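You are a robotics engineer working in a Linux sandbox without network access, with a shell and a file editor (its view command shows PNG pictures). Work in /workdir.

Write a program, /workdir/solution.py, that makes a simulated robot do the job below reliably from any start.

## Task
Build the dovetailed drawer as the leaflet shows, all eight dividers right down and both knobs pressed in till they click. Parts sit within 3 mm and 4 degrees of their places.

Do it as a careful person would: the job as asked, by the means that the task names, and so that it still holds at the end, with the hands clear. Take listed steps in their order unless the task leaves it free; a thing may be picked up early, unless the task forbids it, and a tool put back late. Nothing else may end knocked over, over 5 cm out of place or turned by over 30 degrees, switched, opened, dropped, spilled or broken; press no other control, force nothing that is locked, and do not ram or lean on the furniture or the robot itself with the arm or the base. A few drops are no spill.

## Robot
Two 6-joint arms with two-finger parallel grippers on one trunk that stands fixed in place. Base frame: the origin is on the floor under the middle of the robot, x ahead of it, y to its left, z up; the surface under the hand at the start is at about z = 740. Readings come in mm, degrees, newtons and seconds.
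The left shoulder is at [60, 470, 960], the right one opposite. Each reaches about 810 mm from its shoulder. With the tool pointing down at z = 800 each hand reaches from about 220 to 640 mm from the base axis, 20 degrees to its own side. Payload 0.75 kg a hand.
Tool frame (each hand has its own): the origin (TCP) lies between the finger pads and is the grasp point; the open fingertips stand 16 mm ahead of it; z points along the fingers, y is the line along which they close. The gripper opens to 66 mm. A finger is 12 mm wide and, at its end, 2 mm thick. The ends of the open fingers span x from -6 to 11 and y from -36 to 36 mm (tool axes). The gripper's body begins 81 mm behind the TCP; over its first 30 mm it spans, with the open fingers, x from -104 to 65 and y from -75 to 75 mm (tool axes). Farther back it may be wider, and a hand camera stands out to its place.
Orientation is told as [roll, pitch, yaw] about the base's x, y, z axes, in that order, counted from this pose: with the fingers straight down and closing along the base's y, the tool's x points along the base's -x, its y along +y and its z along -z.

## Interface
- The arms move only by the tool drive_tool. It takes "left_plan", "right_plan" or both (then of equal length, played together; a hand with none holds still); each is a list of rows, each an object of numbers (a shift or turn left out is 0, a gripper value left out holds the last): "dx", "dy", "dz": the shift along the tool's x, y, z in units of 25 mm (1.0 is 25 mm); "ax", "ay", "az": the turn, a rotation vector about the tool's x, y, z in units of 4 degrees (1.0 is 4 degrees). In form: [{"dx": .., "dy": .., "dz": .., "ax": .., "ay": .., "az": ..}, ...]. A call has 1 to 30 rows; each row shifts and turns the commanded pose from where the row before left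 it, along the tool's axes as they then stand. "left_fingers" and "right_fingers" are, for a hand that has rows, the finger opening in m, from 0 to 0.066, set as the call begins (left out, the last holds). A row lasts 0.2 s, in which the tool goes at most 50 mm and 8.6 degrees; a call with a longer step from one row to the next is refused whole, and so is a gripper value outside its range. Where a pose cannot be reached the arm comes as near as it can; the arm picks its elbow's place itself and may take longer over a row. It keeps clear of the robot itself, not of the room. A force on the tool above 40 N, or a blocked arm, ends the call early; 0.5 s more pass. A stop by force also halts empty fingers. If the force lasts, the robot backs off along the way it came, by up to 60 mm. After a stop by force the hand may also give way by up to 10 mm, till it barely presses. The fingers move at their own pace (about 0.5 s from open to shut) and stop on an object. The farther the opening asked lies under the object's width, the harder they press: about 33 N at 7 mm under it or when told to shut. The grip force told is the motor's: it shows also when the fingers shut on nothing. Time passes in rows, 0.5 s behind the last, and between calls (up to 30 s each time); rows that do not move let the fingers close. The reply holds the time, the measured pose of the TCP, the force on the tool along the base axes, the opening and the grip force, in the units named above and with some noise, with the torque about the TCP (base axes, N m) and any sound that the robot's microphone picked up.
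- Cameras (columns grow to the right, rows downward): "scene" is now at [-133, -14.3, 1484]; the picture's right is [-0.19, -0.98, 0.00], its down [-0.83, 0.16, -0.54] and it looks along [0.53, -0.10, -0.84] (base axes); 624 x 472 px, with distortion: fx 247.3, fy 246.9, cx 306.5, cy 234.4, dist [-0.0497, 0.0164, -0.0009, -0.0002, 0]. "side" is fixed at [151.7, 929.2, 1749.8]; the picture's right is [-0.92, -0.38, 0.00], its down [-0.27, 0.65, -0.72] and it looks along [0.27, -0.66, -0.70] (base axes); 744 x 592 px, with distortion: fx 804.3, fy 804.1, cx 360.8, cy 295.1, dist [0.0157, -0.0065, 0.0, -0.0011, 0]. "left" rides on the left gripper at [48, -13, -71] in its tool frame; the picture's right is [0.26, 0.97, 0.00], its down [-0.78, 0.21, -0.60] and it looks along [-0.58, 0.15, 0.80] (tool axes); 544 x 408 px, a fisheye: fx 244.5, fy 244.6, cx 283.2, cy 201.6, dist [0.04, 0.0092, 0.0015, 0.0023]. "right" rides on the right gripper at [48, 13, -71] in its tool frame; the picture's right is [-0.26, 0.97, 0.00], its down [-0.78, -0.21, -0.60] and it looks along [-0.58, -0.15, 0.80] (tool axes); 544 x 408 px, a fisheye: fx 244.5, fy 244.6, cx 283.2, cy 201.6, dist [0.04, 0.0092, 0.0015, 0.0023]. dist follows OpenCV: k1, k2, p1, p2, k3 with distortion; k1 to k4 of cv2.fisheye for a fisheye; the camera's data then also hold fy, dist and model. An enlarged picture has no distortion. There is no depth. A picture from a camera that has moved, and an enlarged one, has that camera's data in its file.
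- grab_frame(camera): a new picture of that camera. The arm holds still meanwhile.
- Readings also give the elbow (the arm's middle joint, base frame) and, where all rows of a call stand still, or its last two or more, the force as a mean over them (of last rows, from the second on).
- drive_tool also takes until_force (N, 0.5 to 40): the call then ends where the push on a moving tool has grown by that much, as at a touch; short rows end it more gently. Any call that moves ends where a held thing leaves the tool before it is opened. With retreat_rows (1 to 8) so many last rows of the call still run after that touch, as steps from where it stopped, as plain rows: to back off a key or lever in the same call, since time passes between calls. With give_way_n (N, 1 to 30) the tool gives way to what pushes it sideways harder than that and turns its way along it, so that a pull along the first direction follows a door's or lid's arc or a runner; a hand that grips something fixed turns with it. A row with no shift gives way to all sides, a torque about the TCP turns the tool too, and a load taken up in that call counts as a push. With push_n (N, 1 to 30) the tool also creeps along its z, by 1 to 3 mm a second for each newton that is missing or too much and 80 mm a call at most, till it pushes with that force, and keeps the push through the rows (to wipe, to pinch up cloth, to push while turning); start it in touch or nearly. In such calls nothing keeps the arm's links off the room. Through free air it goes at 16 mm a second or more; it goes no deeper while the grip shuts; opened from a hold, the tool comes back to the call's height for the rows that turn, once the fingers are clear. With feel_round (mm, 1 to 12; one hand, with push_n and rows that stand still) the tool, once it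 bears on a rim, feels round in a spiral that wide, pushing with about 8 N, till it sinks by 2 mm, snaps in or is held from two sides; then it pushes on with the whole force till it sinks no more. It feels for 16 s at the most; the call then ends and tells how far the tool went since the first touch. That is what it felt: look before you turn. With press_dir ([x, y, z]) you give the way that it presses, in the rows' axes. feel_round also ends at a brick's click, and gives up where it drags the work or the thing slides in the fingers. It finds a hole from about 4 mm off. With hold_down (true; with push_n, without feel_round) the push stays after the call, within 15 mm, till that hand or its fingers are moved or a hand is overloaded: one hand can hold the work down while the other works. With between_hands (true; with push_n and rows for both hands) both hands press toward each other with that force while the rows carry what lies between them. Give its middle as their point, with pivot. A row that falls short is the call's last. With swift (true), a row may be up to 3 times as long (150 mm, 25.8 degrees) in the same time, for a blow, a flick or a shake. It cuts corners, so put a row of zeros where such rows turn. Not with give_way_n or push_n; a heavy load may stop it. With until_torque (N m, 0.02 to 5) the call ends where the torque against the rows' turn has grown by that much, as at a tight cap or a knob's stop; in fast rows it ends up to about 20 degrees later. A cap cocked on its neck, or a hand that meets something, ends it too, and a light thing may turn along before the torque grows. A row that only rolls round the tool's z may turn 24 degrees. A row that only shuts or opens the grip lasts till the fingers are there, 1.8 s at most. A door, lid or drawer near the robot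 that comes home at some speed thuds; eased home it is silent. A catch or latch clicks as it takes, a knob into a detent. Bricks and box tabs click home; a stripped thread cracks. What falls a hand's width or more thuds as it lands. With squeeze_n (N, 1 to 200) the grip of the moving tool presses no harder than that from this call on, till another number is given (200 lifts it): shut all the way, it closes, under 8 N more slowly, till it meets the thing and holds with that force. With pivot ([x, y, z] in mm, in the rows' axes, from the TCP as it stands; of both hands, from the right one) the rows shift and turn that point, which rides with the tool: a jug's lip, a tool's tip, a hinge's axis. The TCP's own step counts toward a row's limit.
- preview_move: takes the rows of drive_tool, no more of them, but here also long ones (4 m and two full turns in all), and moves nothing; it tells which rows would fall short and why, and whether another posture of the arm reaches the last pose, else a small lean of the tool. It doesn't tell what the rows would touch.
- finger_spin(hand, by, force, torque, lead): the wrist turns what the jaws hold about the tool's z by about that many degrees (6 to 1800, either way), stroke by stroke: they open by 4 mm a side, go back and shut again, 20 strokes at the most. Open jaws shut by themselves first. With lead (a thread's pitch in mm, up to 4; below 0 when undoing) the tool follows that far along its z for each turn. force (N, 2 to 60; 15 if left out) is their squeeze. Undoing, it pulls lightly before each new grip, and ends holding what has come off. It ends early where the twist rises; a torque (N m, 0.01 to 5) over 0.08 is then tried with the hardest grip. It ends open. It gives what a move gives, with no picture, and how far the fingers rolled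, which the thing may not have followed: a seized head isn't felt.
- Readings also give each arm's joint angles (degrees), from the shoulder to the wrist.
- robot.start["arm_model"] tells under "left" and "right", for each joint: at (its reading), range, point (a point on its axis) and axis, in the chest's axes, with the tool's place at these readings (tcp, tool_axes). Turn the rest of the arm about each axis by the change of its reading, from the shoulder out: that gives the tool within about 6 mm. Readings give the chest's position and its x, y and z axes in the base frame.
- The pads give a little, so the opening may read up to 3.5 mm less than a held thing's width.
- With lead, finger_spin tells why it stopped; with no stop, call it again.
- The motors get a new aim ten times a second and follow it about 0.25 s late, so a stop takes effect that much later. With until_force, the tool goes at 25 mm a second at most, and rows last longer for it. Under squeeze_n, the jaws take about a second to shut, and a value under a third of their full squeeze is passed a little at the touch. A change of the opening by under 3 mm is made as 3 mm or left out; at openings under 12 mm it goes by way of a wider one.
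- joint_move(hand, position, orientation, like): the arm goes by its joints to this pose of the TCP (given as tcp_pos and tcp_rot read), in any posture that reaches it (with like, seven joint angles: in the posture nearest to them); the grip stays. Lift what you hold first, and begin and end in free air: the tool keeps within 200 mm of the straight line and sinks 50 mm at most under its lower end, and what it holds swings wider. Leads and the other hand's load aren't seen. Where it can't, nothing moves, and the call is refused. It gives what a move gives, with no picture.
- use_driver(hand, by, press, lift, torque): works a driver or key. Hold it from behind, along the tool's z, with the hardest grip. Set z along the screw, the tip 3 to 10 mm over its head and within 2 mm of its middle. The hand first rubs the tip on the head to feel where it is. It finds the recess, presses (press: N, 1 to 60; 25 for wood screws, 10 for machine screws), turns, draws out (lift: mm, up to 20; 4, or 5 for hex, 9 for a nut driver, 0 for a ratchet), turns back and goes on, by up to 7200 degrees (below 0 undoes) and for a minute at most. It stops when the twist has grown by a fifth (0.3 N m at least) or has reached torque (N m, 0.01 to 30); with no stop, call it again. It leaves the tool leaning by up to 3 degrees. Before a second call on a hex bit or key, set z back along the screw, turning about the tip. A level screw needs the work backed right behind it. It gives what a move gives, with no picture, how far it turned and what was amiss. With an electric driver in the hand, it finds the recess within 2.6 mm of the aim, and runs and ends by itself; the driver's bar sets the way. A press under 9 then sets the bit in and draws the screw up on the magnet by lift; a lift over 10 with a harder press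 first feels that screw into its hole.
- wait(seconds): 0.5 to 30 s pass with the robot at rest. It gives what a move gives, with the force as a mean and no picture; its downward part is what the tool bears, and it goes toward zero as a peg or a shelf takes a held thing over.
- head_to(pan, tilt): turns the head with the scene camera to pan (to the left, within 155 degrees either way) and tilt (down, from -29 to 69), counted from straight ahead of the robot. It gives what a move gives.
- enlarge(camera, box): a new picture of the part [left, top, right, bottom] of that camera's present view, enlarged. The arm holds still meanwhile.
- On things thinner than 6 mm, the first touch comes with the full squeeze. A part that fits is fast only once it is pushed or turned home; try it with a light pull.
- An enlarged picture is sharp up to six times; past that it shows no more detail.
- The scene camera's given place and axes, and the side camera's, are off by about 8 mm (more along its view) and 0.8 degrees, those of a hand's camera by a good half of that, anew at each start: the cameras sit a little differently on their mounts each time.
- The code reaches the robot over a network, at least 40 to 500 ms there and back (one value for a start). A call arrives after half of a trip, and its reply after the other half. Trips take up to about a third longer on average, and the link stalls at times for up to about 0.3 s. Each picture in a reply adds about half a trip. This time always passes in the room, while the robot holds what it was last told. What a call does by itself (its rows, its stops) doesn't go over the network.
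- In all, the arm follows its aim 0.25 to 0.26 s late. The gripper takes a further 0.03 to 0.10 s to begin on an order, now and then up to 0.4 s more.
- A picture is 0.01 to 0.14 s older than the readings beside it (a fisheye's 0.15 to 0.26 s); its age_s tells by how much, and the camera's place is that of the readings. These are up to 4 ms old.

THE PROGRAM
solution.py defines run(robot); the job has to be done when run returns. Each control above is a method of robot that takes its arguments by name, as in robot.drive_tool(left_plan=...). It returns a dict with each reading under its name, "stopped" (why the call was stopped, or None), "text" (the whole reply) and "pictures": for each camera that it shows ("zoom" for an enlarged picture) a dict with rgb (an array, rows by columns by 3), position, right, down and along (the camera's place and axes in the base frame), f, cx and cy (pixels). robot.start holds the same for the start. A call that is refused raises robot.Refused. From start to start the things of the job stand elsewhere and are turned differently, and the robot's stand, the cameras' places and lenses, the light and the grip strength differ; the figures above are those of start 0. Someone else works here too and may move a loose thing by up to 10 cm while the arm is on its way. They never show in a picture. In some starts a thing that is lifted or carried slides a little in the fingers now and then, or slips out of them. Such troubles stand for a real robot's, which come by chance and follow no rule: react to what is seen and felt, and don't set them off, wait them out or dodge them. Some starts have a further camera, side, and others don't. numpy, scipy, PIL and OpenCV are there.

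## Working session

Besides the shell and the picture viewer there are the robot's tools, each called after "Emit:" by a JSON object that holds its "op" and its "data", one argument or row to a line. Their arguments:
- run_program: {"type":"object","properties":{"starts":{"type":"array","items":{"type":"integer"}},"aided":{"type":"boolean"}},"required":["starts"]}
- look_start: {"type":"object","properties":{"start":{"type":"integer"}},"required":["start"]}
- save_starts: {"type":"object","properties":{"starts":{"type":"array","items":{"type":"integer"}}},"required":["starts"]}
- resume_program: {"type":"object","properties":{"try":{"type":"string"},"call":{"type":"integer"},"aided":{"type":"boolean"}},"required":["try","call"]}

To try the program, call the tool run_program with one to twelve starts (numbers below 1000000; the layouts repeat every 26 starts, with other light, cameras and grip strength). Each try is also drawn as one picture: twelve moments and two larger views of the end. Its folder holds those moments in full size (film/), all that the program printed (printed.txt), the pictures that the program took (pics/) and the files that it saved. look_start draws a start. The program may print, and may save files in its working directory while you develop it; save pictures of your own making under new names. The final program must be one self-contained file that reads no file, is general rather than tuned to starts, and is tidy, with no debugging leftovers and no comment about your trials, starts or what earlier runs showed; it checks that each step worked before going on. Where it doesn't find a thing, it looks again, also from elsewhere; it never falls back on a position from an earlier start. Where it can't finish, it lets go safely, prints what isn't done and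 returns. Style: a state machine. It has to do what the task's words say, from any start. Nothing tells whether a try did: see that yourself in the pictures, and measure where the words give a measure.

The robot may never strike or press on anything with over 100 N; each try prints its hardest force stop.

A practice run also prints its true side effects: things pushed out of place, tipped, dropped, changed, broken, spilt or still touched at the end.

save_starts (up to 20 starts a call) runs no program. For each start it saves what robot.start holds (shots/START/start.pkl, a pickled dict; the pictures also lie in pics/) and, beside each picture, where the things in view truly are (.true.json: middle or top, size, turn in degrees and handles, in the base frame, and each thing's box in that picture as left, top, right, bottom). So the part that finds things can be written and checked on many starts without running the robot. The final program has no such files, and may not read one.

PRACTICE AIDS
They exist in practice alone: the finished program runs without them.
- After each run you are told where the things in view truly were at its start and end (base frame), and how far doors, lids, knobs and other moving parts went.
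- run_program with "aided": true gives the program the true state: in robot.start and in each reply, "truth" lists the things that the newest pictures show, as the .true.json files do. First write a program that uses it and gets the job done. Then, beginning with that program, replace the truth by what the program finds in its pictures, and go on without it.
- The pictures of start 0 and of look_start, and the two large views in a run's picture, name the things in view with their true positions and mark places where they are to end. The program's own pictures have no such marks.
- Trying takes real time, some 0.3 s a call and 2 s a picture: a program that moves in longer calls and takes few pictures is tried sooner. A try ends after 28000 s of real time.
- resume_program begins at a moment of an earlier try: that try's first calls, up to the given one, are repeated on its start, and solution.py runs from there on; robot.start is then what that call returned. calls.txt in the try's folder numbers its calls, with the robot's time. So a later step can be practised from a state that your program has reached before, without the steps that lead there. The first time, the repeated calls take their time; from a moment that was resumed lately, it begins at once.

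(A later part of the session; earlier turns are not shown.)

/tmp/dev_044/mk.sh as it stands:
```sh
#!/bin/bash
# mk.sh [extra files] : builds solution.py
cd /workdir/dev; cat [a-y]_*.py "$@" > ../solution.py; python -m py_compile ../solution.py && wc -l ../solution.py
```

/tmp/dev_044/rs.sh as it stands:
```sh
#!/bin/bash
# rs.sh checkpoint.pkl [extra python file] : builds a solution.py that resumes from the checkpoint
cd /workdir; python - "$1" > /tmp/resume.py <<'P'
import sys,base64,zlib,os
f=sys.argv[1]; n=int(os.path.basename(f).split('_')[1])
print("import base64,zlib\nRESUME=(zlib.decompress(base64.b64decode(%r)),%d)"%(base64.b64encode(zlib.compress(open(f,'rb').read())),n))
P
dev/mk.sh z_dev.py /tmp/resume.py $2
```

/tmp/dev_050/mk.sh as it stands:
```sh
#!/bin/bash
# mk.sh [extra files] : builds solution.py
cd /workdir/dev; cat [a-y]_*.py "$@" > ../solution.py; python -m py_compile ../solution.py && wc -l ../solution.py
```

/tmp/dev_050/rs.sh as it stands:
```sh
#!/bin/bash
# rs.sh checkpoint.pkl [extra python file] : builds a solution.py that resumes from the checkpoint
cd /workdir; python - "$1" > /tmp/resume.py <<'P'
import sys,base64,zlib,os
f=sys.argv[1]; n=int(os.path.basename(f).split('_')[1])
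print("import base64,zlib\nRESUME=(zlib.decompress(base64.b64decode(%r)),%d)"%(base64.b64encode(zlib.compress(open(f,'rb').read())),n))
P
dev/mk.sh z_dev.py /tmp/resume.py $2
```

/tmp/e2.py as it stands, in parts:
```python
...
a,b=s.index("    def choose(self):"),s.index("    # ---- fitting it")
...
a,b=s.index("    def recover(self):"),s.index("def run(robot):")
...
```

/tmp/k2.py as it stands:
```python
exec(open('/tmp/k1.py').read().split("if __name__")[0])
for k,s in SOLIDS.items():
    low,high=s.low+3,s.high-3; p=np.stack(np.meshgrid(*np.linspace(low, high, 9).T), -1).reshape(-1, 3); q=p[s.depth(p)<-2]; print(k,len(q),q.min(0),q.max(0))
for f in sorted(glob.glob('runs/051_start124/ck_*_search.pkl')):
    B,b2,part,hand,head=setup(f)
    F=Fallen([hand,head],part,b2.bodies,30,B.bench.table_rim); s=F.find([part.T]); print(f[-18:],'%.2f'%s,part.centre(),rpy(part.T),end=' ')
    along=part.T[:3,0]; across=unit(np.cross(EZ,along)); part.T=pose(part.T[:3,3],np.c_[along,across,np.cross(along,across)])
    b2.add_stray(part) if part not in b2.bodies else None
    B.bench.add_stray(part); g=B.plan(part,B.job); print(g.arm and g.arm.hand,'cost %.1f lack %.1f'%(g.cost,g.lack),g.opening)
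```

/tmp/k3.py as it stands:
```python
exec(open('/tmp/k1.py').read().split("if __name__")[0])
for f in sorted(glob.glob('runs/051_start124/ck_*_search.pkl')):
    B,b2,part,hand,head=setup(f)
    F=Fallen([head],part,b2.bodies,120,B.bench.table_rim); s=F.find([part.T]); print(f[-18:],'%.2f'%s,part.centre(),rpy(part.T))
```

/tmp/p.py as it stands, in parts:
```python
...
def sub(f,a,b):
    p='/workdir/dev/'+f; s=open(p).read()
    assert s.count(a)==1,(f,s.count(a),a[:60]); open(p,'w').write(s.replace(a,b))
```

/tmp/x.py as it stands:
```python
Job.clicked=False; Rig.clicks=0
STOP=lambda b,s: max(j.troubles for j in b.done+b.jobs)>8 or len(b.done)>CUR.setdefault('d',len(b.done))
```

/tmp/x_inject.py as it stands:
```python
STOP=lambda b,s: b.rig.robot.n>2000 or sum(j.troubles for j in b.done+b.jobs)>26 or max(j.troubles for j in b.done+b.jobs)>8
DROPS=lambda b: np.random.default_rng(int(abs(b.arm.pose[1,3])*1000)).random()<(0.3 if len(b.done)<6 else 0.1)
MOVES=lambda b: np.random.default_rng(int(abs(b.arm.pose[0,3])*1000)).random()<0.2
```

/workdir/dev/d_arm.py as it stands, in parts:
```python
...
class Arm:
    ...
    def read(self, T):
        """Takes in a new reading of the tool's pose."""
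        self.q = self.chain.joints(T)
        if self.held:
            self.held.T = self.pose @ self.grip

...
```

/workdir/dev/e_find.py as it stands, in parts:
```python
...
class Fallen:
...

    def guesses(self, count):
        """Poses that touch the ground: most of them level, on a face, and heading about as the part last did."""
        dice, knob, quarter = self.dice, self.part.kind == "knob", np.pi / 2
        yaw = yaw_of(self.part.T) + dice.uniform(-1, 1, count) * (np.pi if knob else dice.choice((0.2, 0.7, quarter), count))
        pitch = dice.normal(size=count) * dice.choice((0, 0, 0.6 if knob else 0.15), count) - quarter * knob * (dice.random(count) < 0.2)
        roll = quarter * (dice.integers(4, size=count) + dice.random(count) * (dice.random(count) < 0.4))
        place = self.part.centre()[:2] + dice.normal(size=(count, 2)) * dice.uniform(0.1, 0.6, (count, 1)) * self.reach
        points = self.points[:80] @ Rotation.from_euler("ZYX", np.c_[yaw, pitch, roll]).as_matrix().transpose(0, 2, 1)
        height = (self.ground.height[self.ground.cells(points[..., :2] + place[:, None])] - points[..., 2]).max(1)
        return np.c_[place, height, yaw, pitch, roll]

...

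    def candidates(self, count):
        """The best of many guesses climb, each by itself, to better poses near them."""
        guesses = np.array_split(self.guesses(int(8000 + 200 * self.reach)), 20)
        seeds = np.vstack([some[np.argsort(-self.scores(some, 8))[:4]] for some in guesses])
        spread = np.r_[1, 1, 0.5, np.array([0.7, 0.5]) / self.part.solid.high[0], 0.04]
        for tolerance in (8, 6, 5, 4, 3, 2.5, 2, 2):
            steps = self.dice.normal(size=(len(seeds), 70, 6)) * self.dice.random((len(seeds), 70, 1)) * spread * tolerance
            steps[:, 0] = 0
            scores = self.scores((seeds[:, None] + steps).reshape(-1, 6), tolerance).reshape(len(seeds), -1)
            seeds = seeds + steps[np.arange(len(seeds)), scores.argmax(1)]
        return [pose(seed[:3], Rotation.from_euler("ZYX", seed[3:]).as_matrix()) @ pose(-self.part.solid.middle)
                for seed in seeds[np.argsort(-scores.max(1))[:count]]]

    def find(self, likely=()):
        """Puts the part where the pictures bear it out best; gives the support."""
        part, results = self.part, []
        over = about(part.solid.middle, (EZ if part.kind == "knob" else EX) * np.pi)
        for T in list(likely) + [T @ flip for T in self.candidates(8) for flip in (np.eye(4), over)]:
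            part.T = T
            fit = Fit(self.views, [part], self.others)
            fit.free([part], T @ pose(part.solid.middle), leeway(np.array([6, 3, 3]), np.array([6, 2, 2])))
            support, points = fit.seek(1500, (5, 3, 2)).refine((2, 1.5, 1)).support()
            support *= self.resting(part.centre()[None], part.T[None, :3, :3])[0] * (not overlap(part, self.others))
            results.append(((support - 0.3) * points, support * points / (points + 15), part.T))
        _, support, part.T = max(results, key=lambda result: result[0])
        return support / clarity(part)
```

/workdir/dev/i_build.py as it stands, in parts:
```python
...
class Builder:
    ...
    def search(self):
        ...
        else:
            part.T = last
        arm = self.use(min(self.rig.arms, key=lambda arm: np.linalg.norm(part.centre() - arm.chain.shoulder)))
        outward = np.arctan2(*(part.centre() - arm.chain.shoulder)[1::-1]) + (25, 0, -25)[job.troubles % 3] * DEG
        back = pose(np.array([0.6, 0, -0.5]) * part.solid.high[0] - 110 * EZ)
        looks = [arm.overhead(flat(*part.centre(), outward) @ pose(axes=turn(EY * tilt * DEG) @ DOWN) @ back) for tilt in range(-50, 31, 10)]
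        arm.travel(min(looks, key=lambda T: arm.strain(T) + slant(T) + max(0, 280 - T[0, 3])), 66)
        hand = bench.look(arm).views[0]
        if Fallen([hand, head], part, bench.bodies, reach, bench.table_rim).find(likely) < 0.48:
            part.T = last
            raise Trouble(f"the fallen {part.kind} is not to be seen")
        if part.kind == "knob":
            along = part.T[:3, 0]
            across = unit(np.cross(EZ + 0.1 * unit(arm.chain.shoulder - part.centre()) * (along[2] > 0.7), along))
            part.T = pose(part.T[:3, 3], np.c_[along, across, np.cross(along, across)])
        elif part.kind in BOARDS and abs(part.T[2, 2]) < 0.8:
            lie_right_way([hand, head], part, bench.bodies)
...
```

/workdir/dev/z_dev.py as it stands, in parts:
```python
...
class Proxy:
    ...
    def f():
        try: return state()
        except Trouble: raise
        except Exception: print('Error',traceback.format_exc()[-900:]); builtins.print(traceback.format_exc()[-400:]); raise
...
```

```bash
cd /workdir; ls runs/050_start12[26]/F_*; python - <<'E'
import cv2,numpy as np,glob
def crop(f):
    im=cv2.imread(f); out=[]
    for part in (im[:,:544],im[:,544:]):
        m=((part[...,2]>200)&(part[...,1]<60)&(part[...,0]<60))|((part[...,1]>220)&(part[...,2]<70))
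        v,u=np.median(np.argwhere(m),0).astype(int) if m.any() else (200,200)
        p=cv2.copyMakeBorder(part,40,40,40,40,0)[v:v+80,u:u+80]; out.append(cv2.resize(p,None,fx=3,fy=3,interpolation=cv2.INTER_CUBIC))
    o=np.hstack(out); cv2.putText(o,f[-19:-4],(4,14),0,.45,(0,255,255),1); return o
fs=sorted(glob.glob('runs/050_start122/F_*'))[3:6]+sorted(glob.glob('runs/050_start126/F_*'))[-3:]
ims=[crop(f) for f in fs]; cv2.imwrite('pics/m.png',np.vstack([np.hstack(ims[:3]),np.hstack(ims[3:])]))
E
grep -v "^  move" runs/050_start126/log.txt | awk '/DROP knob/{f=1} /choose long/{exit} f' | grep -v "recover\|survey\|choose" | cut -c1-150 | head -60
```

```text
runs/050_start122/F_0183.jpg
runs/050_start122/F_0241.jpg
runs/050_start122/F_0250.jpg
runs/050_start122/F_0259.jpg
runs/050_start122/F_0268.jpg
runs/050_start122/F_0319.jpg
runs/050_start122/F_0329.jpg
runs/050_start122/F_0339.jpg
runs/050_start122/F_0350.jpg
runs/050_start122/F_0360.jpg
runs/050_start122/F_0369.jpg
runs/050_start122/F_0380.jpg
runs/050_start122/F_0390.jpg
runs/050_start126/F_0050.jpg
runs/050_start126/F_0128.jpg
runs/050_start126/F_0141.jpg
runs/050_start126/F_0154.jpg
runs/050_start126/F_0301.jpg
runs/050_start126/F_0310.jpg
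runs/050_start126/F_0364.jpg
   DROP knob 1 h 73 [ 1.7  3.4  3.8] [-8.7 -4.8 -0.0]
knob 1: dropped on purpose
[298] search knob 1 t=713 real=916
   fallen knob 0.57 [ 674.0 -340.7  771.1] [103.5 -68.6  13.4]
  look 300 corr [ 0.3  0.2 -0.5 -0.1 -0.2 -0.0] sup 0.51 part 0.00/0 pl 0.60 foc 0.60  2s
   fallen knob 0.37 [ 674.0 -342.1  768.2] [104.7 -69.9  11.3]
knob 1: the fallen knob is not to be seen
[307] search knob 1 t=745 real=982
   fallen knob 0.54 [ 665.3 -341.2  768.4] [ 161.2  -37.6 -178.6]
  look 309 corr [ 0.5  0.2 -0.2  0.1 -0.1  0.0] sup 0.66 part 0.00/0 pl 0.60 foc 0.60  2s
   fallen knob 0.53 [ 668.9 -343.4  767.2] [ 163.9  -41.7 -158.5]
[310] reach knob 1 t=764 real=1012
  grasp right tilt 35 at -16 open 34/46 cost 51.1 drop 0 top True inner True unseen False
  look 312 corr [-0.2  0.2  0.1  0.1  0.1 -0.0] sup 0.49 0.75 part 0.62/134 pl 0.58 foc 0.61  4s
[314] take knob 1 t=775 real=1023
  look 315 corr [-0.0  0.1 -0.5  0.0 -0.0 -0.0] sup 0.54 part 0.64/87 pl 0.64 foc 0.60  3s
  look 319 corr [-0.0  0.2  0.5 -0.0 -0.1 -0.0] sup 0.57 part 0.59/90 pl 0.59 foc 0.60 grip [ 1.6  0.1  0.9  0.0 -0.1  0.1]  off [-250.3 -238.9   64.2
[320] bring knob 1 t=787 real=1038
  look 322 corr [ 0.9  0.1 -0.5  0.0 -0.1  0.2] sup 0.73 0.81 part 0.71/159 pl 0.67 foc 0.75 grip [ 0.0 -0.1  0.2  0.1  0.1  0.2]  off [-29.8  -2.2  6
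[324] start_knob knob 1 t=796 real=1053
  look 325 corr [ 0.8 -0.7 -0.4  0.4 -0.0  0.1] sup 0.69 0.80 part 0.77/154 pl 0.71 foc 0.76 grip [-0.0 -0.0  0.0  0.1  0.3  0.2]  off [-22.3  -1.2   
  look 329 corr [ 0.4 -0.5 -0.0  0.2  0.0  0.1] sup 0.71 0.81 part 0.75/144 pl 0.68 foc 0.76 grip [-0.1  0.0  0.3  0.1 -0.5  0.1]  off [-13.2  -0.7   
  look 333 corr [ 0.5 -0.1  0.0  0.1  0.0 -0.0] sup 0.65 0.79 part 0.72/126 pl 0.62 foc 0.73 grip [ 0.0  0.1 -0.1  0.0  0.0  0.1]  off [-1.4 -0.6 -0.5
[335] release knob 1 t=815 real=1086
[337] check knob 1 t=821 real=1091
  look 337 corr [ 0.2  0.1  0.8 -0.4 -0.0 -0.0] sup 0.72 0.79 part 0.77/126 pl 0.73 foc 0.72  4s
checked knob 1 [-1.7 -0.7 -1.0 -0.1 -0.4 -0.0] [-1.1 -0.9]  -> pinch_knob
[339] pinch_knob knob 1 t=821 real=1096
  look 341 corr [-0.6 -0.2  0.7  0.4 -0.2 -0.0] sup 0.64 0.79 part 0.74/76 pl 0.69 foc 0.66  4s
   NOTE 345 heard snap
[347] check knob 1 t=846 real=1120
  look 347 corr [ 0.2  0.3 -0.1  0.1 -0.1  0.0] sup 0.64 0.80 part 0.76/74 pl 0.73 foc 0.67  5s
checked knob 1 [-0.2 -0.2 -0.1  0.0 -0.1 -0.0] [-0.2 -0.1]  -> None
[349] reach knob 2 t=846 real=1129
  grasp right tilt -55 at -24 open 34/40 cost 51.0 drop 0 top True inner True unseen False
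  look 351 FAILED the knob is not where it should be
knob 2: the knob is not where it should be
[361] search knob 2 t=872 real=1165
   fallen knob 0.72 [ 685.4 -349.9  760.5] [ -4.8  -0.5 -67.3]
  look 363 corr [ 0.3  0.3 -0.1 -0.1 -0.3 -0.0] sup 0.60 part 0.00/0 pl 0.60 foc 0.60  2s
   fallen knob 0.74 [ 685.7 -350.3  760.1] [ -6.1  -0.6 -67.3]
[364] reach knob 2 t=892 real=1191
  grasp right tilt 30 at -16 open 46/46 cost 7.5 drop 0 top True inner True unseen False
  look 366 corr [ 0.6  1.0 -0.1  0.1  0.1  0.2] sup 0.63 0.76 part 0.46/90 pl 0.46 foc 0.46  5s
[368] take knob 2 t=903 real=1202
  look 369 corr [ 0.5  0.1  0.4  0.1  0.0  0.0] sup 0.53 part 0.34/77 pl 0.41 foc 0.60  2s
  look 373 corr [ 0.2  0.1  0.7  0.0 -0.1 -0.0] sup 0.68 part 0.70/89 pl 0.65 foc 0.60 grip [-1.1 -0.0  0.4  0.0 -0.0  0.1]  off [-276.3 -344.5   64.3
[374] bring knob 2 t=915 real=1214
  look 375 corr [ 0.5 -0.5 -0.1 -0.0 -0.0 -0.1] sup 0.70 0.79 part 0.71/156 pl 0.67 foc 0.74 grip [ 0.0 -0.1  0.3  0.1  0.2  0.1]  off [-30.2  -0.6  6
[377] start_knob knob 2 t=922 real=1223
  look 378 corr [ 0.6 -0.9 -0.1  0.2 -0.1  0.1] sup 0.66 0.80 part 0.73/149 pl 0.69 foc 0.76 grip [-0.2 -0.0  0.1  0.1  0.3  0.1]  off [-21.6   0.1   
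  look 383 corr [ 0.1 -0.2 -0.2  0.1 -0.1  0.0] sup 0.66 0.80 part 0.76/138 pl 0.72 foc 0.75 grip [-0.1  0.0  0.2  0.0  0.0  0.1]  off [-12.9  -0.4   
  look 388 corr [ 0.2  0.1  0.1  0.1 -0.2  0.0] sup 0.67 0.79 part 0.73/119 pl 0.64 foc 0.74 grip [ 0.0  0.1  0.0  0.0  0.1  0.1]  off [-1.6 -0.6 -0.6
[390] release knob 2 t=946 real=1266
[392] check knob 2 t=952 real=1270
  look 392 corr [ 0.3  0.3  0.7 -0.3 -0.0 -0.0] sup 0.72 0.78 part 0.70/122 pl 0.67 foc 0.73  4s
checked knob 2 [-2.4 -0.8 -0.7 -0.1 -0.1 -0.1] [-0.7 -0.7]  -> pinch_knob
[394] pinch_knob knob 2 t=952 real=1273
  look 396 corr [-0.7  0.1 -0.1  0.3 -0.2 -0.1] sup 0.59 0.79 part 0.62/61 pl 0.59 foc 0.74  3s
   NOTE 400 heard snap
```

View /workdir/pics/m.png

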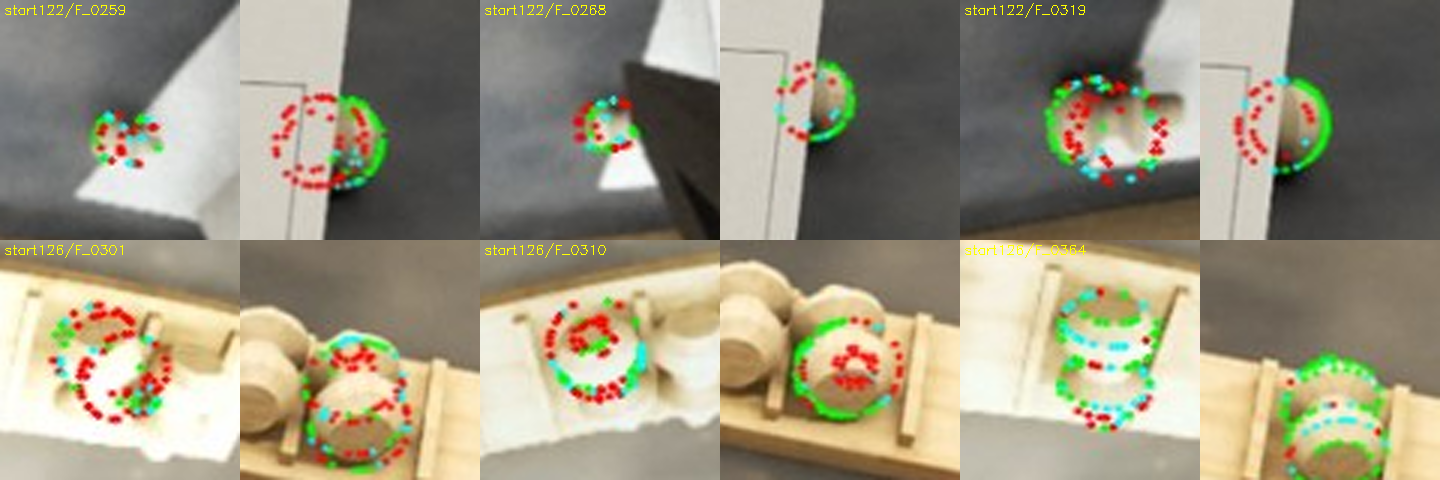

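```bash
cd /workdir; python - <<'E'
exec(open('/tmp/p.py').read())
sub('e_find.py','''    def guesses(self, count):
        """Poses that touch the ground: most of them level, on a face, and heading about as the part last did."""''','''    def guesses(self, count, leaning):
        """Poses that touch the ground: most of them on a face, and heading about as the part last did."""''')
sub('e_find.py','''dice.normal(size=count) * dice.choice((0, 0, 0.6 if knob else 0.15), count) - quarter''','''dice.normal(size=count) * leaning * (0.6 if knob else 0.12) - quarter''')
sub('e_find.py','''    def candidates(self, count):
        """The best of many guesses climb, each by itself, to better poses near them."""
        guesses = np.array_split(self.guesses(int(8000 + 200 * self.reach)), 20)
''','''    def candidates(self, count, leaning):
        """The best of many guesses, level or leaning ones, climb each by itself to better poses near them."""
        guesses = np.array_split(self.guesses(int(6000 + 140 * self.reach), leaning), 14)
''')
sub('e_find.py','''np.array([0.7, 0.5]) / self''','''np.array([0.7, 0.5 * leaning]) / self''')
sub('e_find.py','''        for T in list(likely) + [T @ flip for T in self.candidates(8) for flip in (np.eye(4), over)]:
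''','''        candidates = self.candidates(6, False) + self.candidates(4, True)
        for T in list(likely) + [T @ flip for T in candidates for flip in (np.eye(4), over)]:
''')
E
(python /tmp/k2.py | tail -7; python /tmp/k3.py) > /tmp/o1.txt &  python /tmp/s1.py 'runs/050_start126/ck_*_search.pkl' 'runs/050_start117/ck_*_search.pkl' 'runs/050_start122/ck_031*_search.pkl' 'runs/050_start11[689]/ck_*_search.pkl' 'runs/050_start12[358]/ck_*_search.pkl'; wait; cat /tmp/o1.txt
```

```text
50_start126 47 side  0.67 [ 508  142  746] [-177    0  -91] 16s | 0.51 [ 507  142  747] [-176    0   90] 21s
50_start126 125 side  0.76 [ 482 -238  755] [-3  0 69] 9s | 0.61 [ 481 -237  757] [-3  0 69] 18s
50_start126 137 side  0.78 [ 482 -227  750] [-5  0 90] 11s | 0.74 [ 485 -228  747] [-5  0 90] 16s
50_start126 150 side  0.68 [ 508 -208  747] [-5  0 89] 18s | 0.49 [ 509 -208  746] [-5  0 90] 20s
50_start126 298 knob  0.71 [ 685 -345  762] [ -7   0 140] 10s | 0.66 [ 686 -346  760] [ -7  -1 -67] 16s
50_start126 307 knob  0.74 [ 685 -346  761] [ -8   0 -73] 11s | 0.69 [ 685 -346  761] [ -7  -1 -73] 15s
50_start126 361 knob  0.72 [ 682 -349  763] [-10   0 -65] 12s | 0.73 [ 686 -351  760] [ -9   0 -84] 13s
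50_start117 68 side  0.69 [ 528 -208  764] [  5   0  35] 9s | 0.54 [ 525 -208  767] [  5   0  35] 7s
50_start117 120 side  0.69 [ 529 -209  763] [ 5 -1 35] 5s | 0.54 [ 525 -208  767] [  5   0  35] 7s
50_start117 138 side  0.67 [ 532 -199  764] [  4   0  42] 5s | 0.56 [ 531 -199  765] [  4   0  42] 7s
50_start117 155 side  0.77 [ 532 -183  755] [  5   0  67] 5s | 0.64 [ 531 -183  757] [  5   0  65] 7s
50_start117 167 side  0.83 [ 528 -174  757] [  5   0  71] 6s | 0.69 [ 530 -175  754] [  5   0  71] 7s
50_start117 180 side  0.53 [ 487 -144  775] [   3    6  166] 6s | 0.34 [ 496 -144  773] [  5  -1 -14] 7s
50_start117 190 side  0.61 [ 479 -145  774] [  4   4 -14] 6s | 0.52 [ 525 -170  747] [  5   0  87] 7s
50_start117 202 side  0.69 [ 501 -150  747] [  5   0  84] 7s | 0.48 [ 500 -149  748] [  5   0  89] 7s
50_start117 212 side  0.69 [ 500 -149  748] [  5   0  86] 7s | 0.70 [ 500 -150  747] [  5   0  83] 7s
50_start122 316 knob  0.60 [ 841 -251  755] [-15  36  99] 4s | 0.49 [ 841 -251  755] [170 -32 178] 6s
50_start116 101 side  0.78 [ 473 -166  772] [-5  0  0] 5s | 0.80 [ 476 -167  768] [-5  0  0] 7s
50_start116 184 back  0.86 [ 593  419  768] [-175    0    0] 5s | 0.87 [ 592  418  769] [-175    0    0] 8s
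50_start118 168 back  0.88 [ 418  455  745] [ 11   0 -90] 5s | 0.89 [ 416  453  748] [ 11   0 -90] 8s
50_start118 245 face  0.73 [ 654 -413  766] [-177    0    0] 5s | 0.78 [ 652 -412  767] [-177    0    0] 8s
50_start119 161 face  0.82 [ 599 -460  751] [-166    0  -90] 5s | 0.83 [ 601 -461  749] [-165    0  -90] 8s
50_start123 173 back  0.77 [ 714  517  748] [ 178    0   90] 5s | 0.75 [ 713  516  748] [ 178    0   90] 9s
50_start125 498 long  0.78 [ 587  350  762] [ 161    0   90] 5s | 0.69 [ 589  351  761] [ 161    0   90] 8s
50_start128 104 side  0.82 [396 -62 772] [-10   0   0] 6s | 0.74 [399 -62 768] [-10   0   0] 9s
50_start128 201 face  0.61 [ 648 -289  746] [ 169    0   93] 5s | 0.61 [ 645 -287  749] [ 169    0   91] 8s
ck_0401_search.pkl 0.92 [ 321.84 -101.04  757.57] [ 92.00 -37.00  66.00] right cost 3.5 lack 0.0 46.0
ck_0416_search.pkl 0.90 [ 321.50 -100.78  758.12] [ 93.00 -39.00 171.00] right cost 4.2 lack 0.4 46.0
ck_0431_search.pkl 0.81 [ 321.54 -100.76  758.01] [  94.00  -39.00 -169.00] right cost 4.2 lack 0.4 46.0
ck_0453_search.pkl 0.87 [317.14 -99.22 754.99] [ 54.00 -23.00  -3.00] right cost 10.9 lack 0.0 46.0
ck_0468_search.pkl 0.96 [316.38 -99.12 756.19] [  53.00  -21.00 -119.00] right cost 9.9 lack 0.0 38.0
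ck_0478_search.pkl 0.89 [316.54 -99.12 755.92] [  53.00  -23.00 -118.00] right cost 11.0 lack 0.0 46.0
ck_0493_search.pkl 0.90 [316.52 -99.20 755.76] [ 53.00 -21.00 -98.00] right cost 9.9 lack 0.0 38.0
ck_0401_search.pkl 0.63 [ 320.42 -108.10  754.54] [-14.00  59.00 115.00]
ck_0416_search.pkl 0.59 [ 319.18 -107.86  757.23] [165.00 -58.00 -88.00]
ck_0431_search.pkl 0.59 [ 315.78 -106.85  762.17] [165.00 -59.00 -29.00]
ck_0453_search.pkl 0.86 [316.94 -99.03 755.62] [ 53.00 -23.00 -75.00]
ck_0468_search.pkl 0.69 [317.17 -98.68 756.00] [ 56.00 -26.00  67.00]
ck_0478_search.pkl 0.86 [316.72 -99.00 755.78] [ 54.00 -24.00  77.00]
ck_0493_search.pkl 0.85 [315.60 -98.80 757.56] [ 54.00 -23.00 -16.00]
```

```bash
cd /workdir; for s in 116 118 119 123 125 128; do grep "fallen.*\[" runs/050_start$s/log.txt | awk 'NR%2==0' | sed "s/^/$s/"; done
```

```text
116   fallen side 0.80 [ 476.4 -166.9  768.2] [-4.6  0.1  0.2]
116   fallen back 0.87 [ 591.7  418.4  768.8] [-175.0   -0.0   -0.4]
118   fallen back 0.89 [ 415.6  453.4  748.3] [ 11.2  -0.1 -90.2]
118   fallen face 0.78 [ 652.0 -411.8  767.2] [-177.0    0.1    0.3]
119   fallen face 0.83 [ 601.4 -461.1  748.6] [-165.4   -0.0  -89.9]
123   fallen back 0.75 [ 713.3  516.2  748.4] [ 177.9    0.1   89.5]
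125   fallen long 0.69 [ 588.8  350.7  760.9] [ 161.2    0.1   90.1]
128   fallen side 0.74 [399.0 -62.1 768.1] [-10.2   0.0   0.0]
128   fallen face 0.61 [ 645.2 -286.9  749.3] [ 168.8    0.0   91.3]
```

```bash
cd /workdir; sed -i 's/bench.table_rim).find(likely) < 0.48:/bench.table_rim).find(likely) < 0.45:/' dev/i_build.py; dev/rs.sh runs/050_start124/ck_0383_check.pkl /tmp/x.py
```

```text
2594 ../solution.py
```

Emit:
{"op": "resume_program", "data": {
  "try": "050_start124",
  "call": 383
}}

```text
start 124: the program ran to its end; ended at 884 s after 81 calls; force stops 0; side effects: none; picture: runs/052_start124/film.png
truly, at the start (base frame, mm): oak drawer bottom middle [432.0, -37.0, 745.0], turned 36.0 degrees; dovetailed side middle [540.0, 143.0, 768.0], turned -94.0 degrees; dovetailed side middle [580.0, -210.0, 768.0], turned 79.0 degrees; ash back board middle [511.0, 376.0, 768.0], turned -14.0 degrees; walnut face board middle [545.0, -500.0, 768.0], turned -176.0 degrees; long divider middle [511.0, 282.0, 767.0], turned -12.0 degrees; long divider middle [504.0, 247.0, 767.0], turned -12.0 degrees; long divider middle [497.0, 213.0, 767.0], turned -12.0 degrees; short divider middle [408.0, -277.0, 767.0], turned 4.0 degrees; short divider middle [411.0, -312.0, 767.0], turned 4.0 degrees; short divider middle [413.0, -346.0, 767.0], turned 4.0 degrees; short divider middle [415.0, -381.0, 767.0], turned 4.0 degrees; short divider middle [417.0, -416.0, 767.0], turned 4.0 degrees; turned knob middle [716.0, -304.0, 760.0], turned -70.0 degrees; turned knob middle [736.0, -361.0, 760.0], turned -70.0 degrees; narrow grooved holder middle [504.0, 247.0, 749.0], turned -102.0 degrees
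truly, at the end (base frame, mm): oak drawer bottom middle [376.0, 4.0, 745.0], turned 1.0 degrees; dovetailed side middle [255.0, 2.0, 768.0], turned 1.0 degrees; dovetailed side middle [497.0, 7.0, 768.0], turned -179.0 degrees; ash back board middle [374.0, 88.0, 768.0], turned -179.0 degrees; walnut face board middle [378.0, -80.0, 768.0], turned 1.0 degrees; long divider middle [511.0, 282.0, 767.0], turned -12.0 degrees; long divider middle [504.0, 247.0, 767.0], turned -12.0 degrees; long divider middle [497.0, 213.0, 767.0], turned -12.0 degrees; short divider middle [408.0, -278.0, 767.0], turned 4.0 degrees; short divider middle [411.0, -312.0, 767.0], turned 4.0 degrees; short divider middle [413.0, -346.0, 767.0], turned 4.0 degrees; short divider middle [415.0, -381.0, 767.0], turned 4.0 degrees; short divider middle [417.0, -416.0, 767.0], turned 4.0 degrees; turned knob middle [438.0, -96.0, 768.0], turned 1.0 degrees; turned knob middle [320.0, -98.0, 768.0], turned 1.0 degrees; wide grooved holder middle [413.0, -346.0, 749.0], turned -86.0 degrees
END real 306 left 8 [('the near side', 1), ('the back', 1), ('knob 2', 3)]
```

```bash
cd /workdir; cut -c1-170 runs/052_start124/log.txt | grep -v "recover\|survey\|choose" | awk '/search knob/{f=1} f' | head -80
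```

```text
[401] search knob 2 t=725 real=62
   fallen knob 0.68 [ 320.3 -108.3  755.0] [-15.8  58.6 107.9]
  move 404 r 22 miss [ 1.2  0.4  1.5  0.3 -0.4 -0.1] F [ -5.0 -10.0   0.0] w 66.0 
  look 404 corr [ 0.1  0.6  0.5 -0.1  0.1  0.0] sup 0.72 part 0.00/0 pl 0.60 foc 0.60  2s
   fallen knob 0.57 [ 317.0 -107.3  760.6] [165.0 -58.9 -77.4]
[405] reach knob 2 t=747 real=97
  grasp right tilt -25 at -22 open 34/40 cost 47.7 drop 0 top True inner True unseen True
  move 406 r 17 miss [ 0.3  0.1 -0.5 -0.1 -0.0  0.4] F [ 2.0  1.0  4.0] w 34.0 
  look 407 FAILED the knob is not where it should be
knob 2: the knob is not where it should be
  move 410 r 7 miss [ 1.0  1.0  0.5 -0.2 -0.4  0.2] F [ 0.0  1.0 -7.0] w 34.0 
  move 411 r 1 miss [ 1.0  0.1  1.3  0.1 -0.3 -0.0] F [ 0.0 -1.0 -6.0] w 34.0 
  move 413 r 20 miss [ 1.7  0.1 -0.0 -0.1  0.1 -0.3] F [ 2.0  1.0 -5.0] w 34.0 
[416] search knob 2 t=773 real=133
   fallen knob 0.63 [ 317.3 -107.4  761.3] [161.5 -59.2 -58.7]
  move 419 r 24 miss [ 0.7 -1.4  1.2  0.0 -0.2  0.0] F [-4.0 -6.0  1.0] w 66.0 
  look 419 corr [ 0.3  0.3 -0.1 -0.0 -0.1 -0.0] sup 0.66 part 0.00/0 pl 0.60 foc 0.60  2s
   fallen knob 0.88 [ 321.3 -100.7  758.5] [ 93.3 -38.7 105.0]
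[420] reach knob 2 t=795 real=169
  grasp right tilt -5 at -20 open 46/46 cost 3.9 drop 0 top True inner True unseen True
  move 422 r 38 miss [ 0.0  0.4 -1.1 -0.1  0.2  0.4] F [ 7.0  5.0 -5.0] w 46.0 
  look 423 corr [-0.1  0.5 -0.5 -0.1 -0.1 -0.0] sup 0.69 0.78 part 0.75/136 pl 0.70 foc 0.70  3s
[425] take knob 2 t=815 real=191
  move 426 r 5 miss [ 0.4  0.7  1.6  0.2 -0.2 -0.1] F [-6.0 -5.0  6.0] w 46.0 
  look 426 corr [ 0.0 -0.0 -0.2  0.1 -0.1  0.0] sup 0.71 part 0.73/91 pl 0.66 foc 0.60  1s
  move 428 r 10 miss [ 1.7  1.5  1.0  0.0 -0.2  0.2] F [-5.0 -5.0  6.0] w 46.0 
  move 429 r 7 miss [ 0.1 -0.3  1.3  0.2 -0.0 -0.0] F [-4.0 -4.0  6.0] w 46.0 
  move 431 r 6 miss [-0.5  1.3 -0.1  0.0  0.0  0.2] F [ 5.0  7.0 -5.0] w 22.5  off [-22.4  -0.9  -4.9   0.6 -38.1   1.1]
  move 432 r 9 miss [ 0.2  0.4 -0.8 -0.3  0.0 -0.0] F [-0.0  1.0 -8.0] w 22.5  off [-22.0  -1.1  75.6   0.6 -37.7   1.1]
  look 432 corr [ 0.2  0.5 -0.1 -0.0 -0.1 -0.0] sup 0.71 part 0.65/119 pl 0.61 foc 0.60 grip [-0.1 -0.2  0.1 -0.0  1.1 -0.2]  off [-21.8  -1.1  75.9   0.5 -38.8   1.2] 2s
[433] bring knob 2 t=830 real=212
  move 434 r 15 miss [ 0.5  0.6  0.4  0.3 -0.2 -0.1] F [-5.0 -8.0  0.0] w 22.5  off [-29.4  -0.6  63.5  -0.2  -0.3  -0.1]
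  look 434 corr [ 0.3  0.3  0.2  0.1 -0.0 -0.0] sup 0.71 0.80 part 0.62/135 pl 0.58 foc 0.79 grip [-0.2 -0.1  0.3 -0.0 -1.3 -0.1]  off [-29.3  -0.9  63.0  -0.2   0.9   0.
[436] start_knob knob 2 t=834 real=221
  move 437 r 6 miss [-1.3 -2.3  0.9 -0.2  0.3 -0.3] F [ 2.0  1.0  4.0] w 22.5  off [-24.4   1.3   5.8   0.3   0.2  -0.3]
  look 437 corr [ 0.4  0.0  0.1  0.0  0.1 -0.0] sup 0.72 0.78 part 0.67/131 pl 0.66 foc 0.77 grip [-0.0 -0.0  0.1 -0.0 -0.3 -0.1]  off [-24.5   0.9   5.7   0.4   0.5  -0.
  move 440 r 7 miss [-0.6  1.0  0.0  0.1 -0.2 -0.3] F [-5.0 -9.0  2.0] w 22.5  off [-12.0   0.4   0.1  -0.2  -0.1  -0.3]
  move 441 r 8 miss [ 1.0  0.1  0.1  0.0  0.0  0.4] F [-6.0 -9.0  2.0] w 22.5  off [-12.9  -0.8   0.1   0.0  -0.0   0.4]
  move 442 r 8 miss [ 0.4 -1.1  0.7  0.1 -0.2  0.2] F [-6.0 -9.0  3.0] w 22.5  off [-14.1  -0.3   0.8  -0.2  -0.1   0.2]
  move 443 r 8 miss [ 0.1 -0.6 -0.5 -0.1  0.1 -0.1] F [-6.0 -8.0  3.0] w 22.5  off [-13.6  -0.1  -0.5   0.1   0.1  -0.1]
  look 443 corr [-0.7  0.4 -0.2  0.1 -0.4  0.0] sup 0.63 0.78 part 0.67/84 pl 0.65 foc 0.70 grip [-0.0  0.0  0.1 -0.0 -0.1 -0.0]  off [-13.3   0.5  -0.8  -0.3   0.2  -0.1
  move 446 r 8 miss [ 0.2 -0.5 -1.3  0.1  0.2 -0.4] F [-7.0 -9.0  2.0] w 22.5  off [-13.5  -0.3  -1.2   0.2  -0.2  -0.4]
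  move 447 r 8 miss [-0.5 -0.3 -0.1  0.1 -0.2 -0.0] F [-5.0 -9.0  2.0] w 22.5  off [-13.2   0.4  -0.1  -0.2  -0.1  -0.0]
  move 448 r 9 miss [ 0.4 -1.9 -0.4 -0.1 -0.2 -0.1] F [ -7.0 -10.0   2.0] w 22.5  off [-2.0 -0.4 -0.4 -0.2  0.1 -0.1]
  look 448 corr [-0.2  0.4 -0.0  0.0  0.0 -0.0] sup 0.64 0.78 part 0.56/33 pl 0.56 foc 0.70 grip [-0.1  0.0  0.0  0.0  0.9  0.0]  off [-1.7 -0.3 -0.2 -0.2 -0.9 -0.1] 4s
[450] release knob 2 t=857 real=263
  move 452 r 6 miss [ 0.0 -0.4  0.0  0.0 -0.1 -0.1] F [ 1.0 -1.0 -6.0] w 33.4 
[452] check knob 2 t=862 real=270
  look 452 corr [-0.2  0.2 -0.0 -0.1  0.1 -0.0] sup 0.73 0.78 part 0.66/81 pl 0.63 foc 0.74  3s
checked knob 2 [-1.3 -0.2  0.2  0.0 -0.9 -0.3] [ 0.0  0.4]  -> pinch_knob
[454] pinch_knob knob 2 t=862 real=273
  move 455 r 23 miss [ 0.0  0.7  0.2 -0.1 -0.0 -0.2] F [-0.0  1.0  3.0] w 65.5 
  look 456 corr [ 0.6 -0.0  0.3 -0.2  0.1 -0.1] sup 0.66 0.78 part 0.64/90 pl 0.62 foc 0.73  3s
  move 459 r 10 miss [-0.4 -0.0  2.6  0.2  0.2 -0.1] F [ 1.0  0.0  5.0] w 65.5 
   NOTE 460 heard snap
  move 462 r 6 miss [ 0.7  1.9 -0.3 -0.0 -0.1  0.2] F [ 0.0 -0.0 -7.0] w 66.0 
[462] check knob 2 t=884 real=303
  look 462 corr [-0.0  0.1  0.2 -0.1 -0.0  0.0] sup 0.66 0.77 part 0.62/88 pl 0.60 foc 0.73  3s
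checked knob 2 [-0.1 -0.1 -0.1 -0.0  0.2 -0.3] [-0.1 -0.1]  -> None
END real 306
```

```bash
cd /workdir
cat > /tmp/x.py <<'E'
STOP=lambda b,s: b.rig.robot.n>2200
E
dev/mk.sh z_dev.py /tmp/x.py; rm -rf /tmp/dev_053; cp -r dev /tmp/dev_053; df -h /workdir | tail -1; du -sh runs
```

```text
2591 ../solution.py
/dev/vda        252G  9.9G   72G  13% /
8.2G	runs
```

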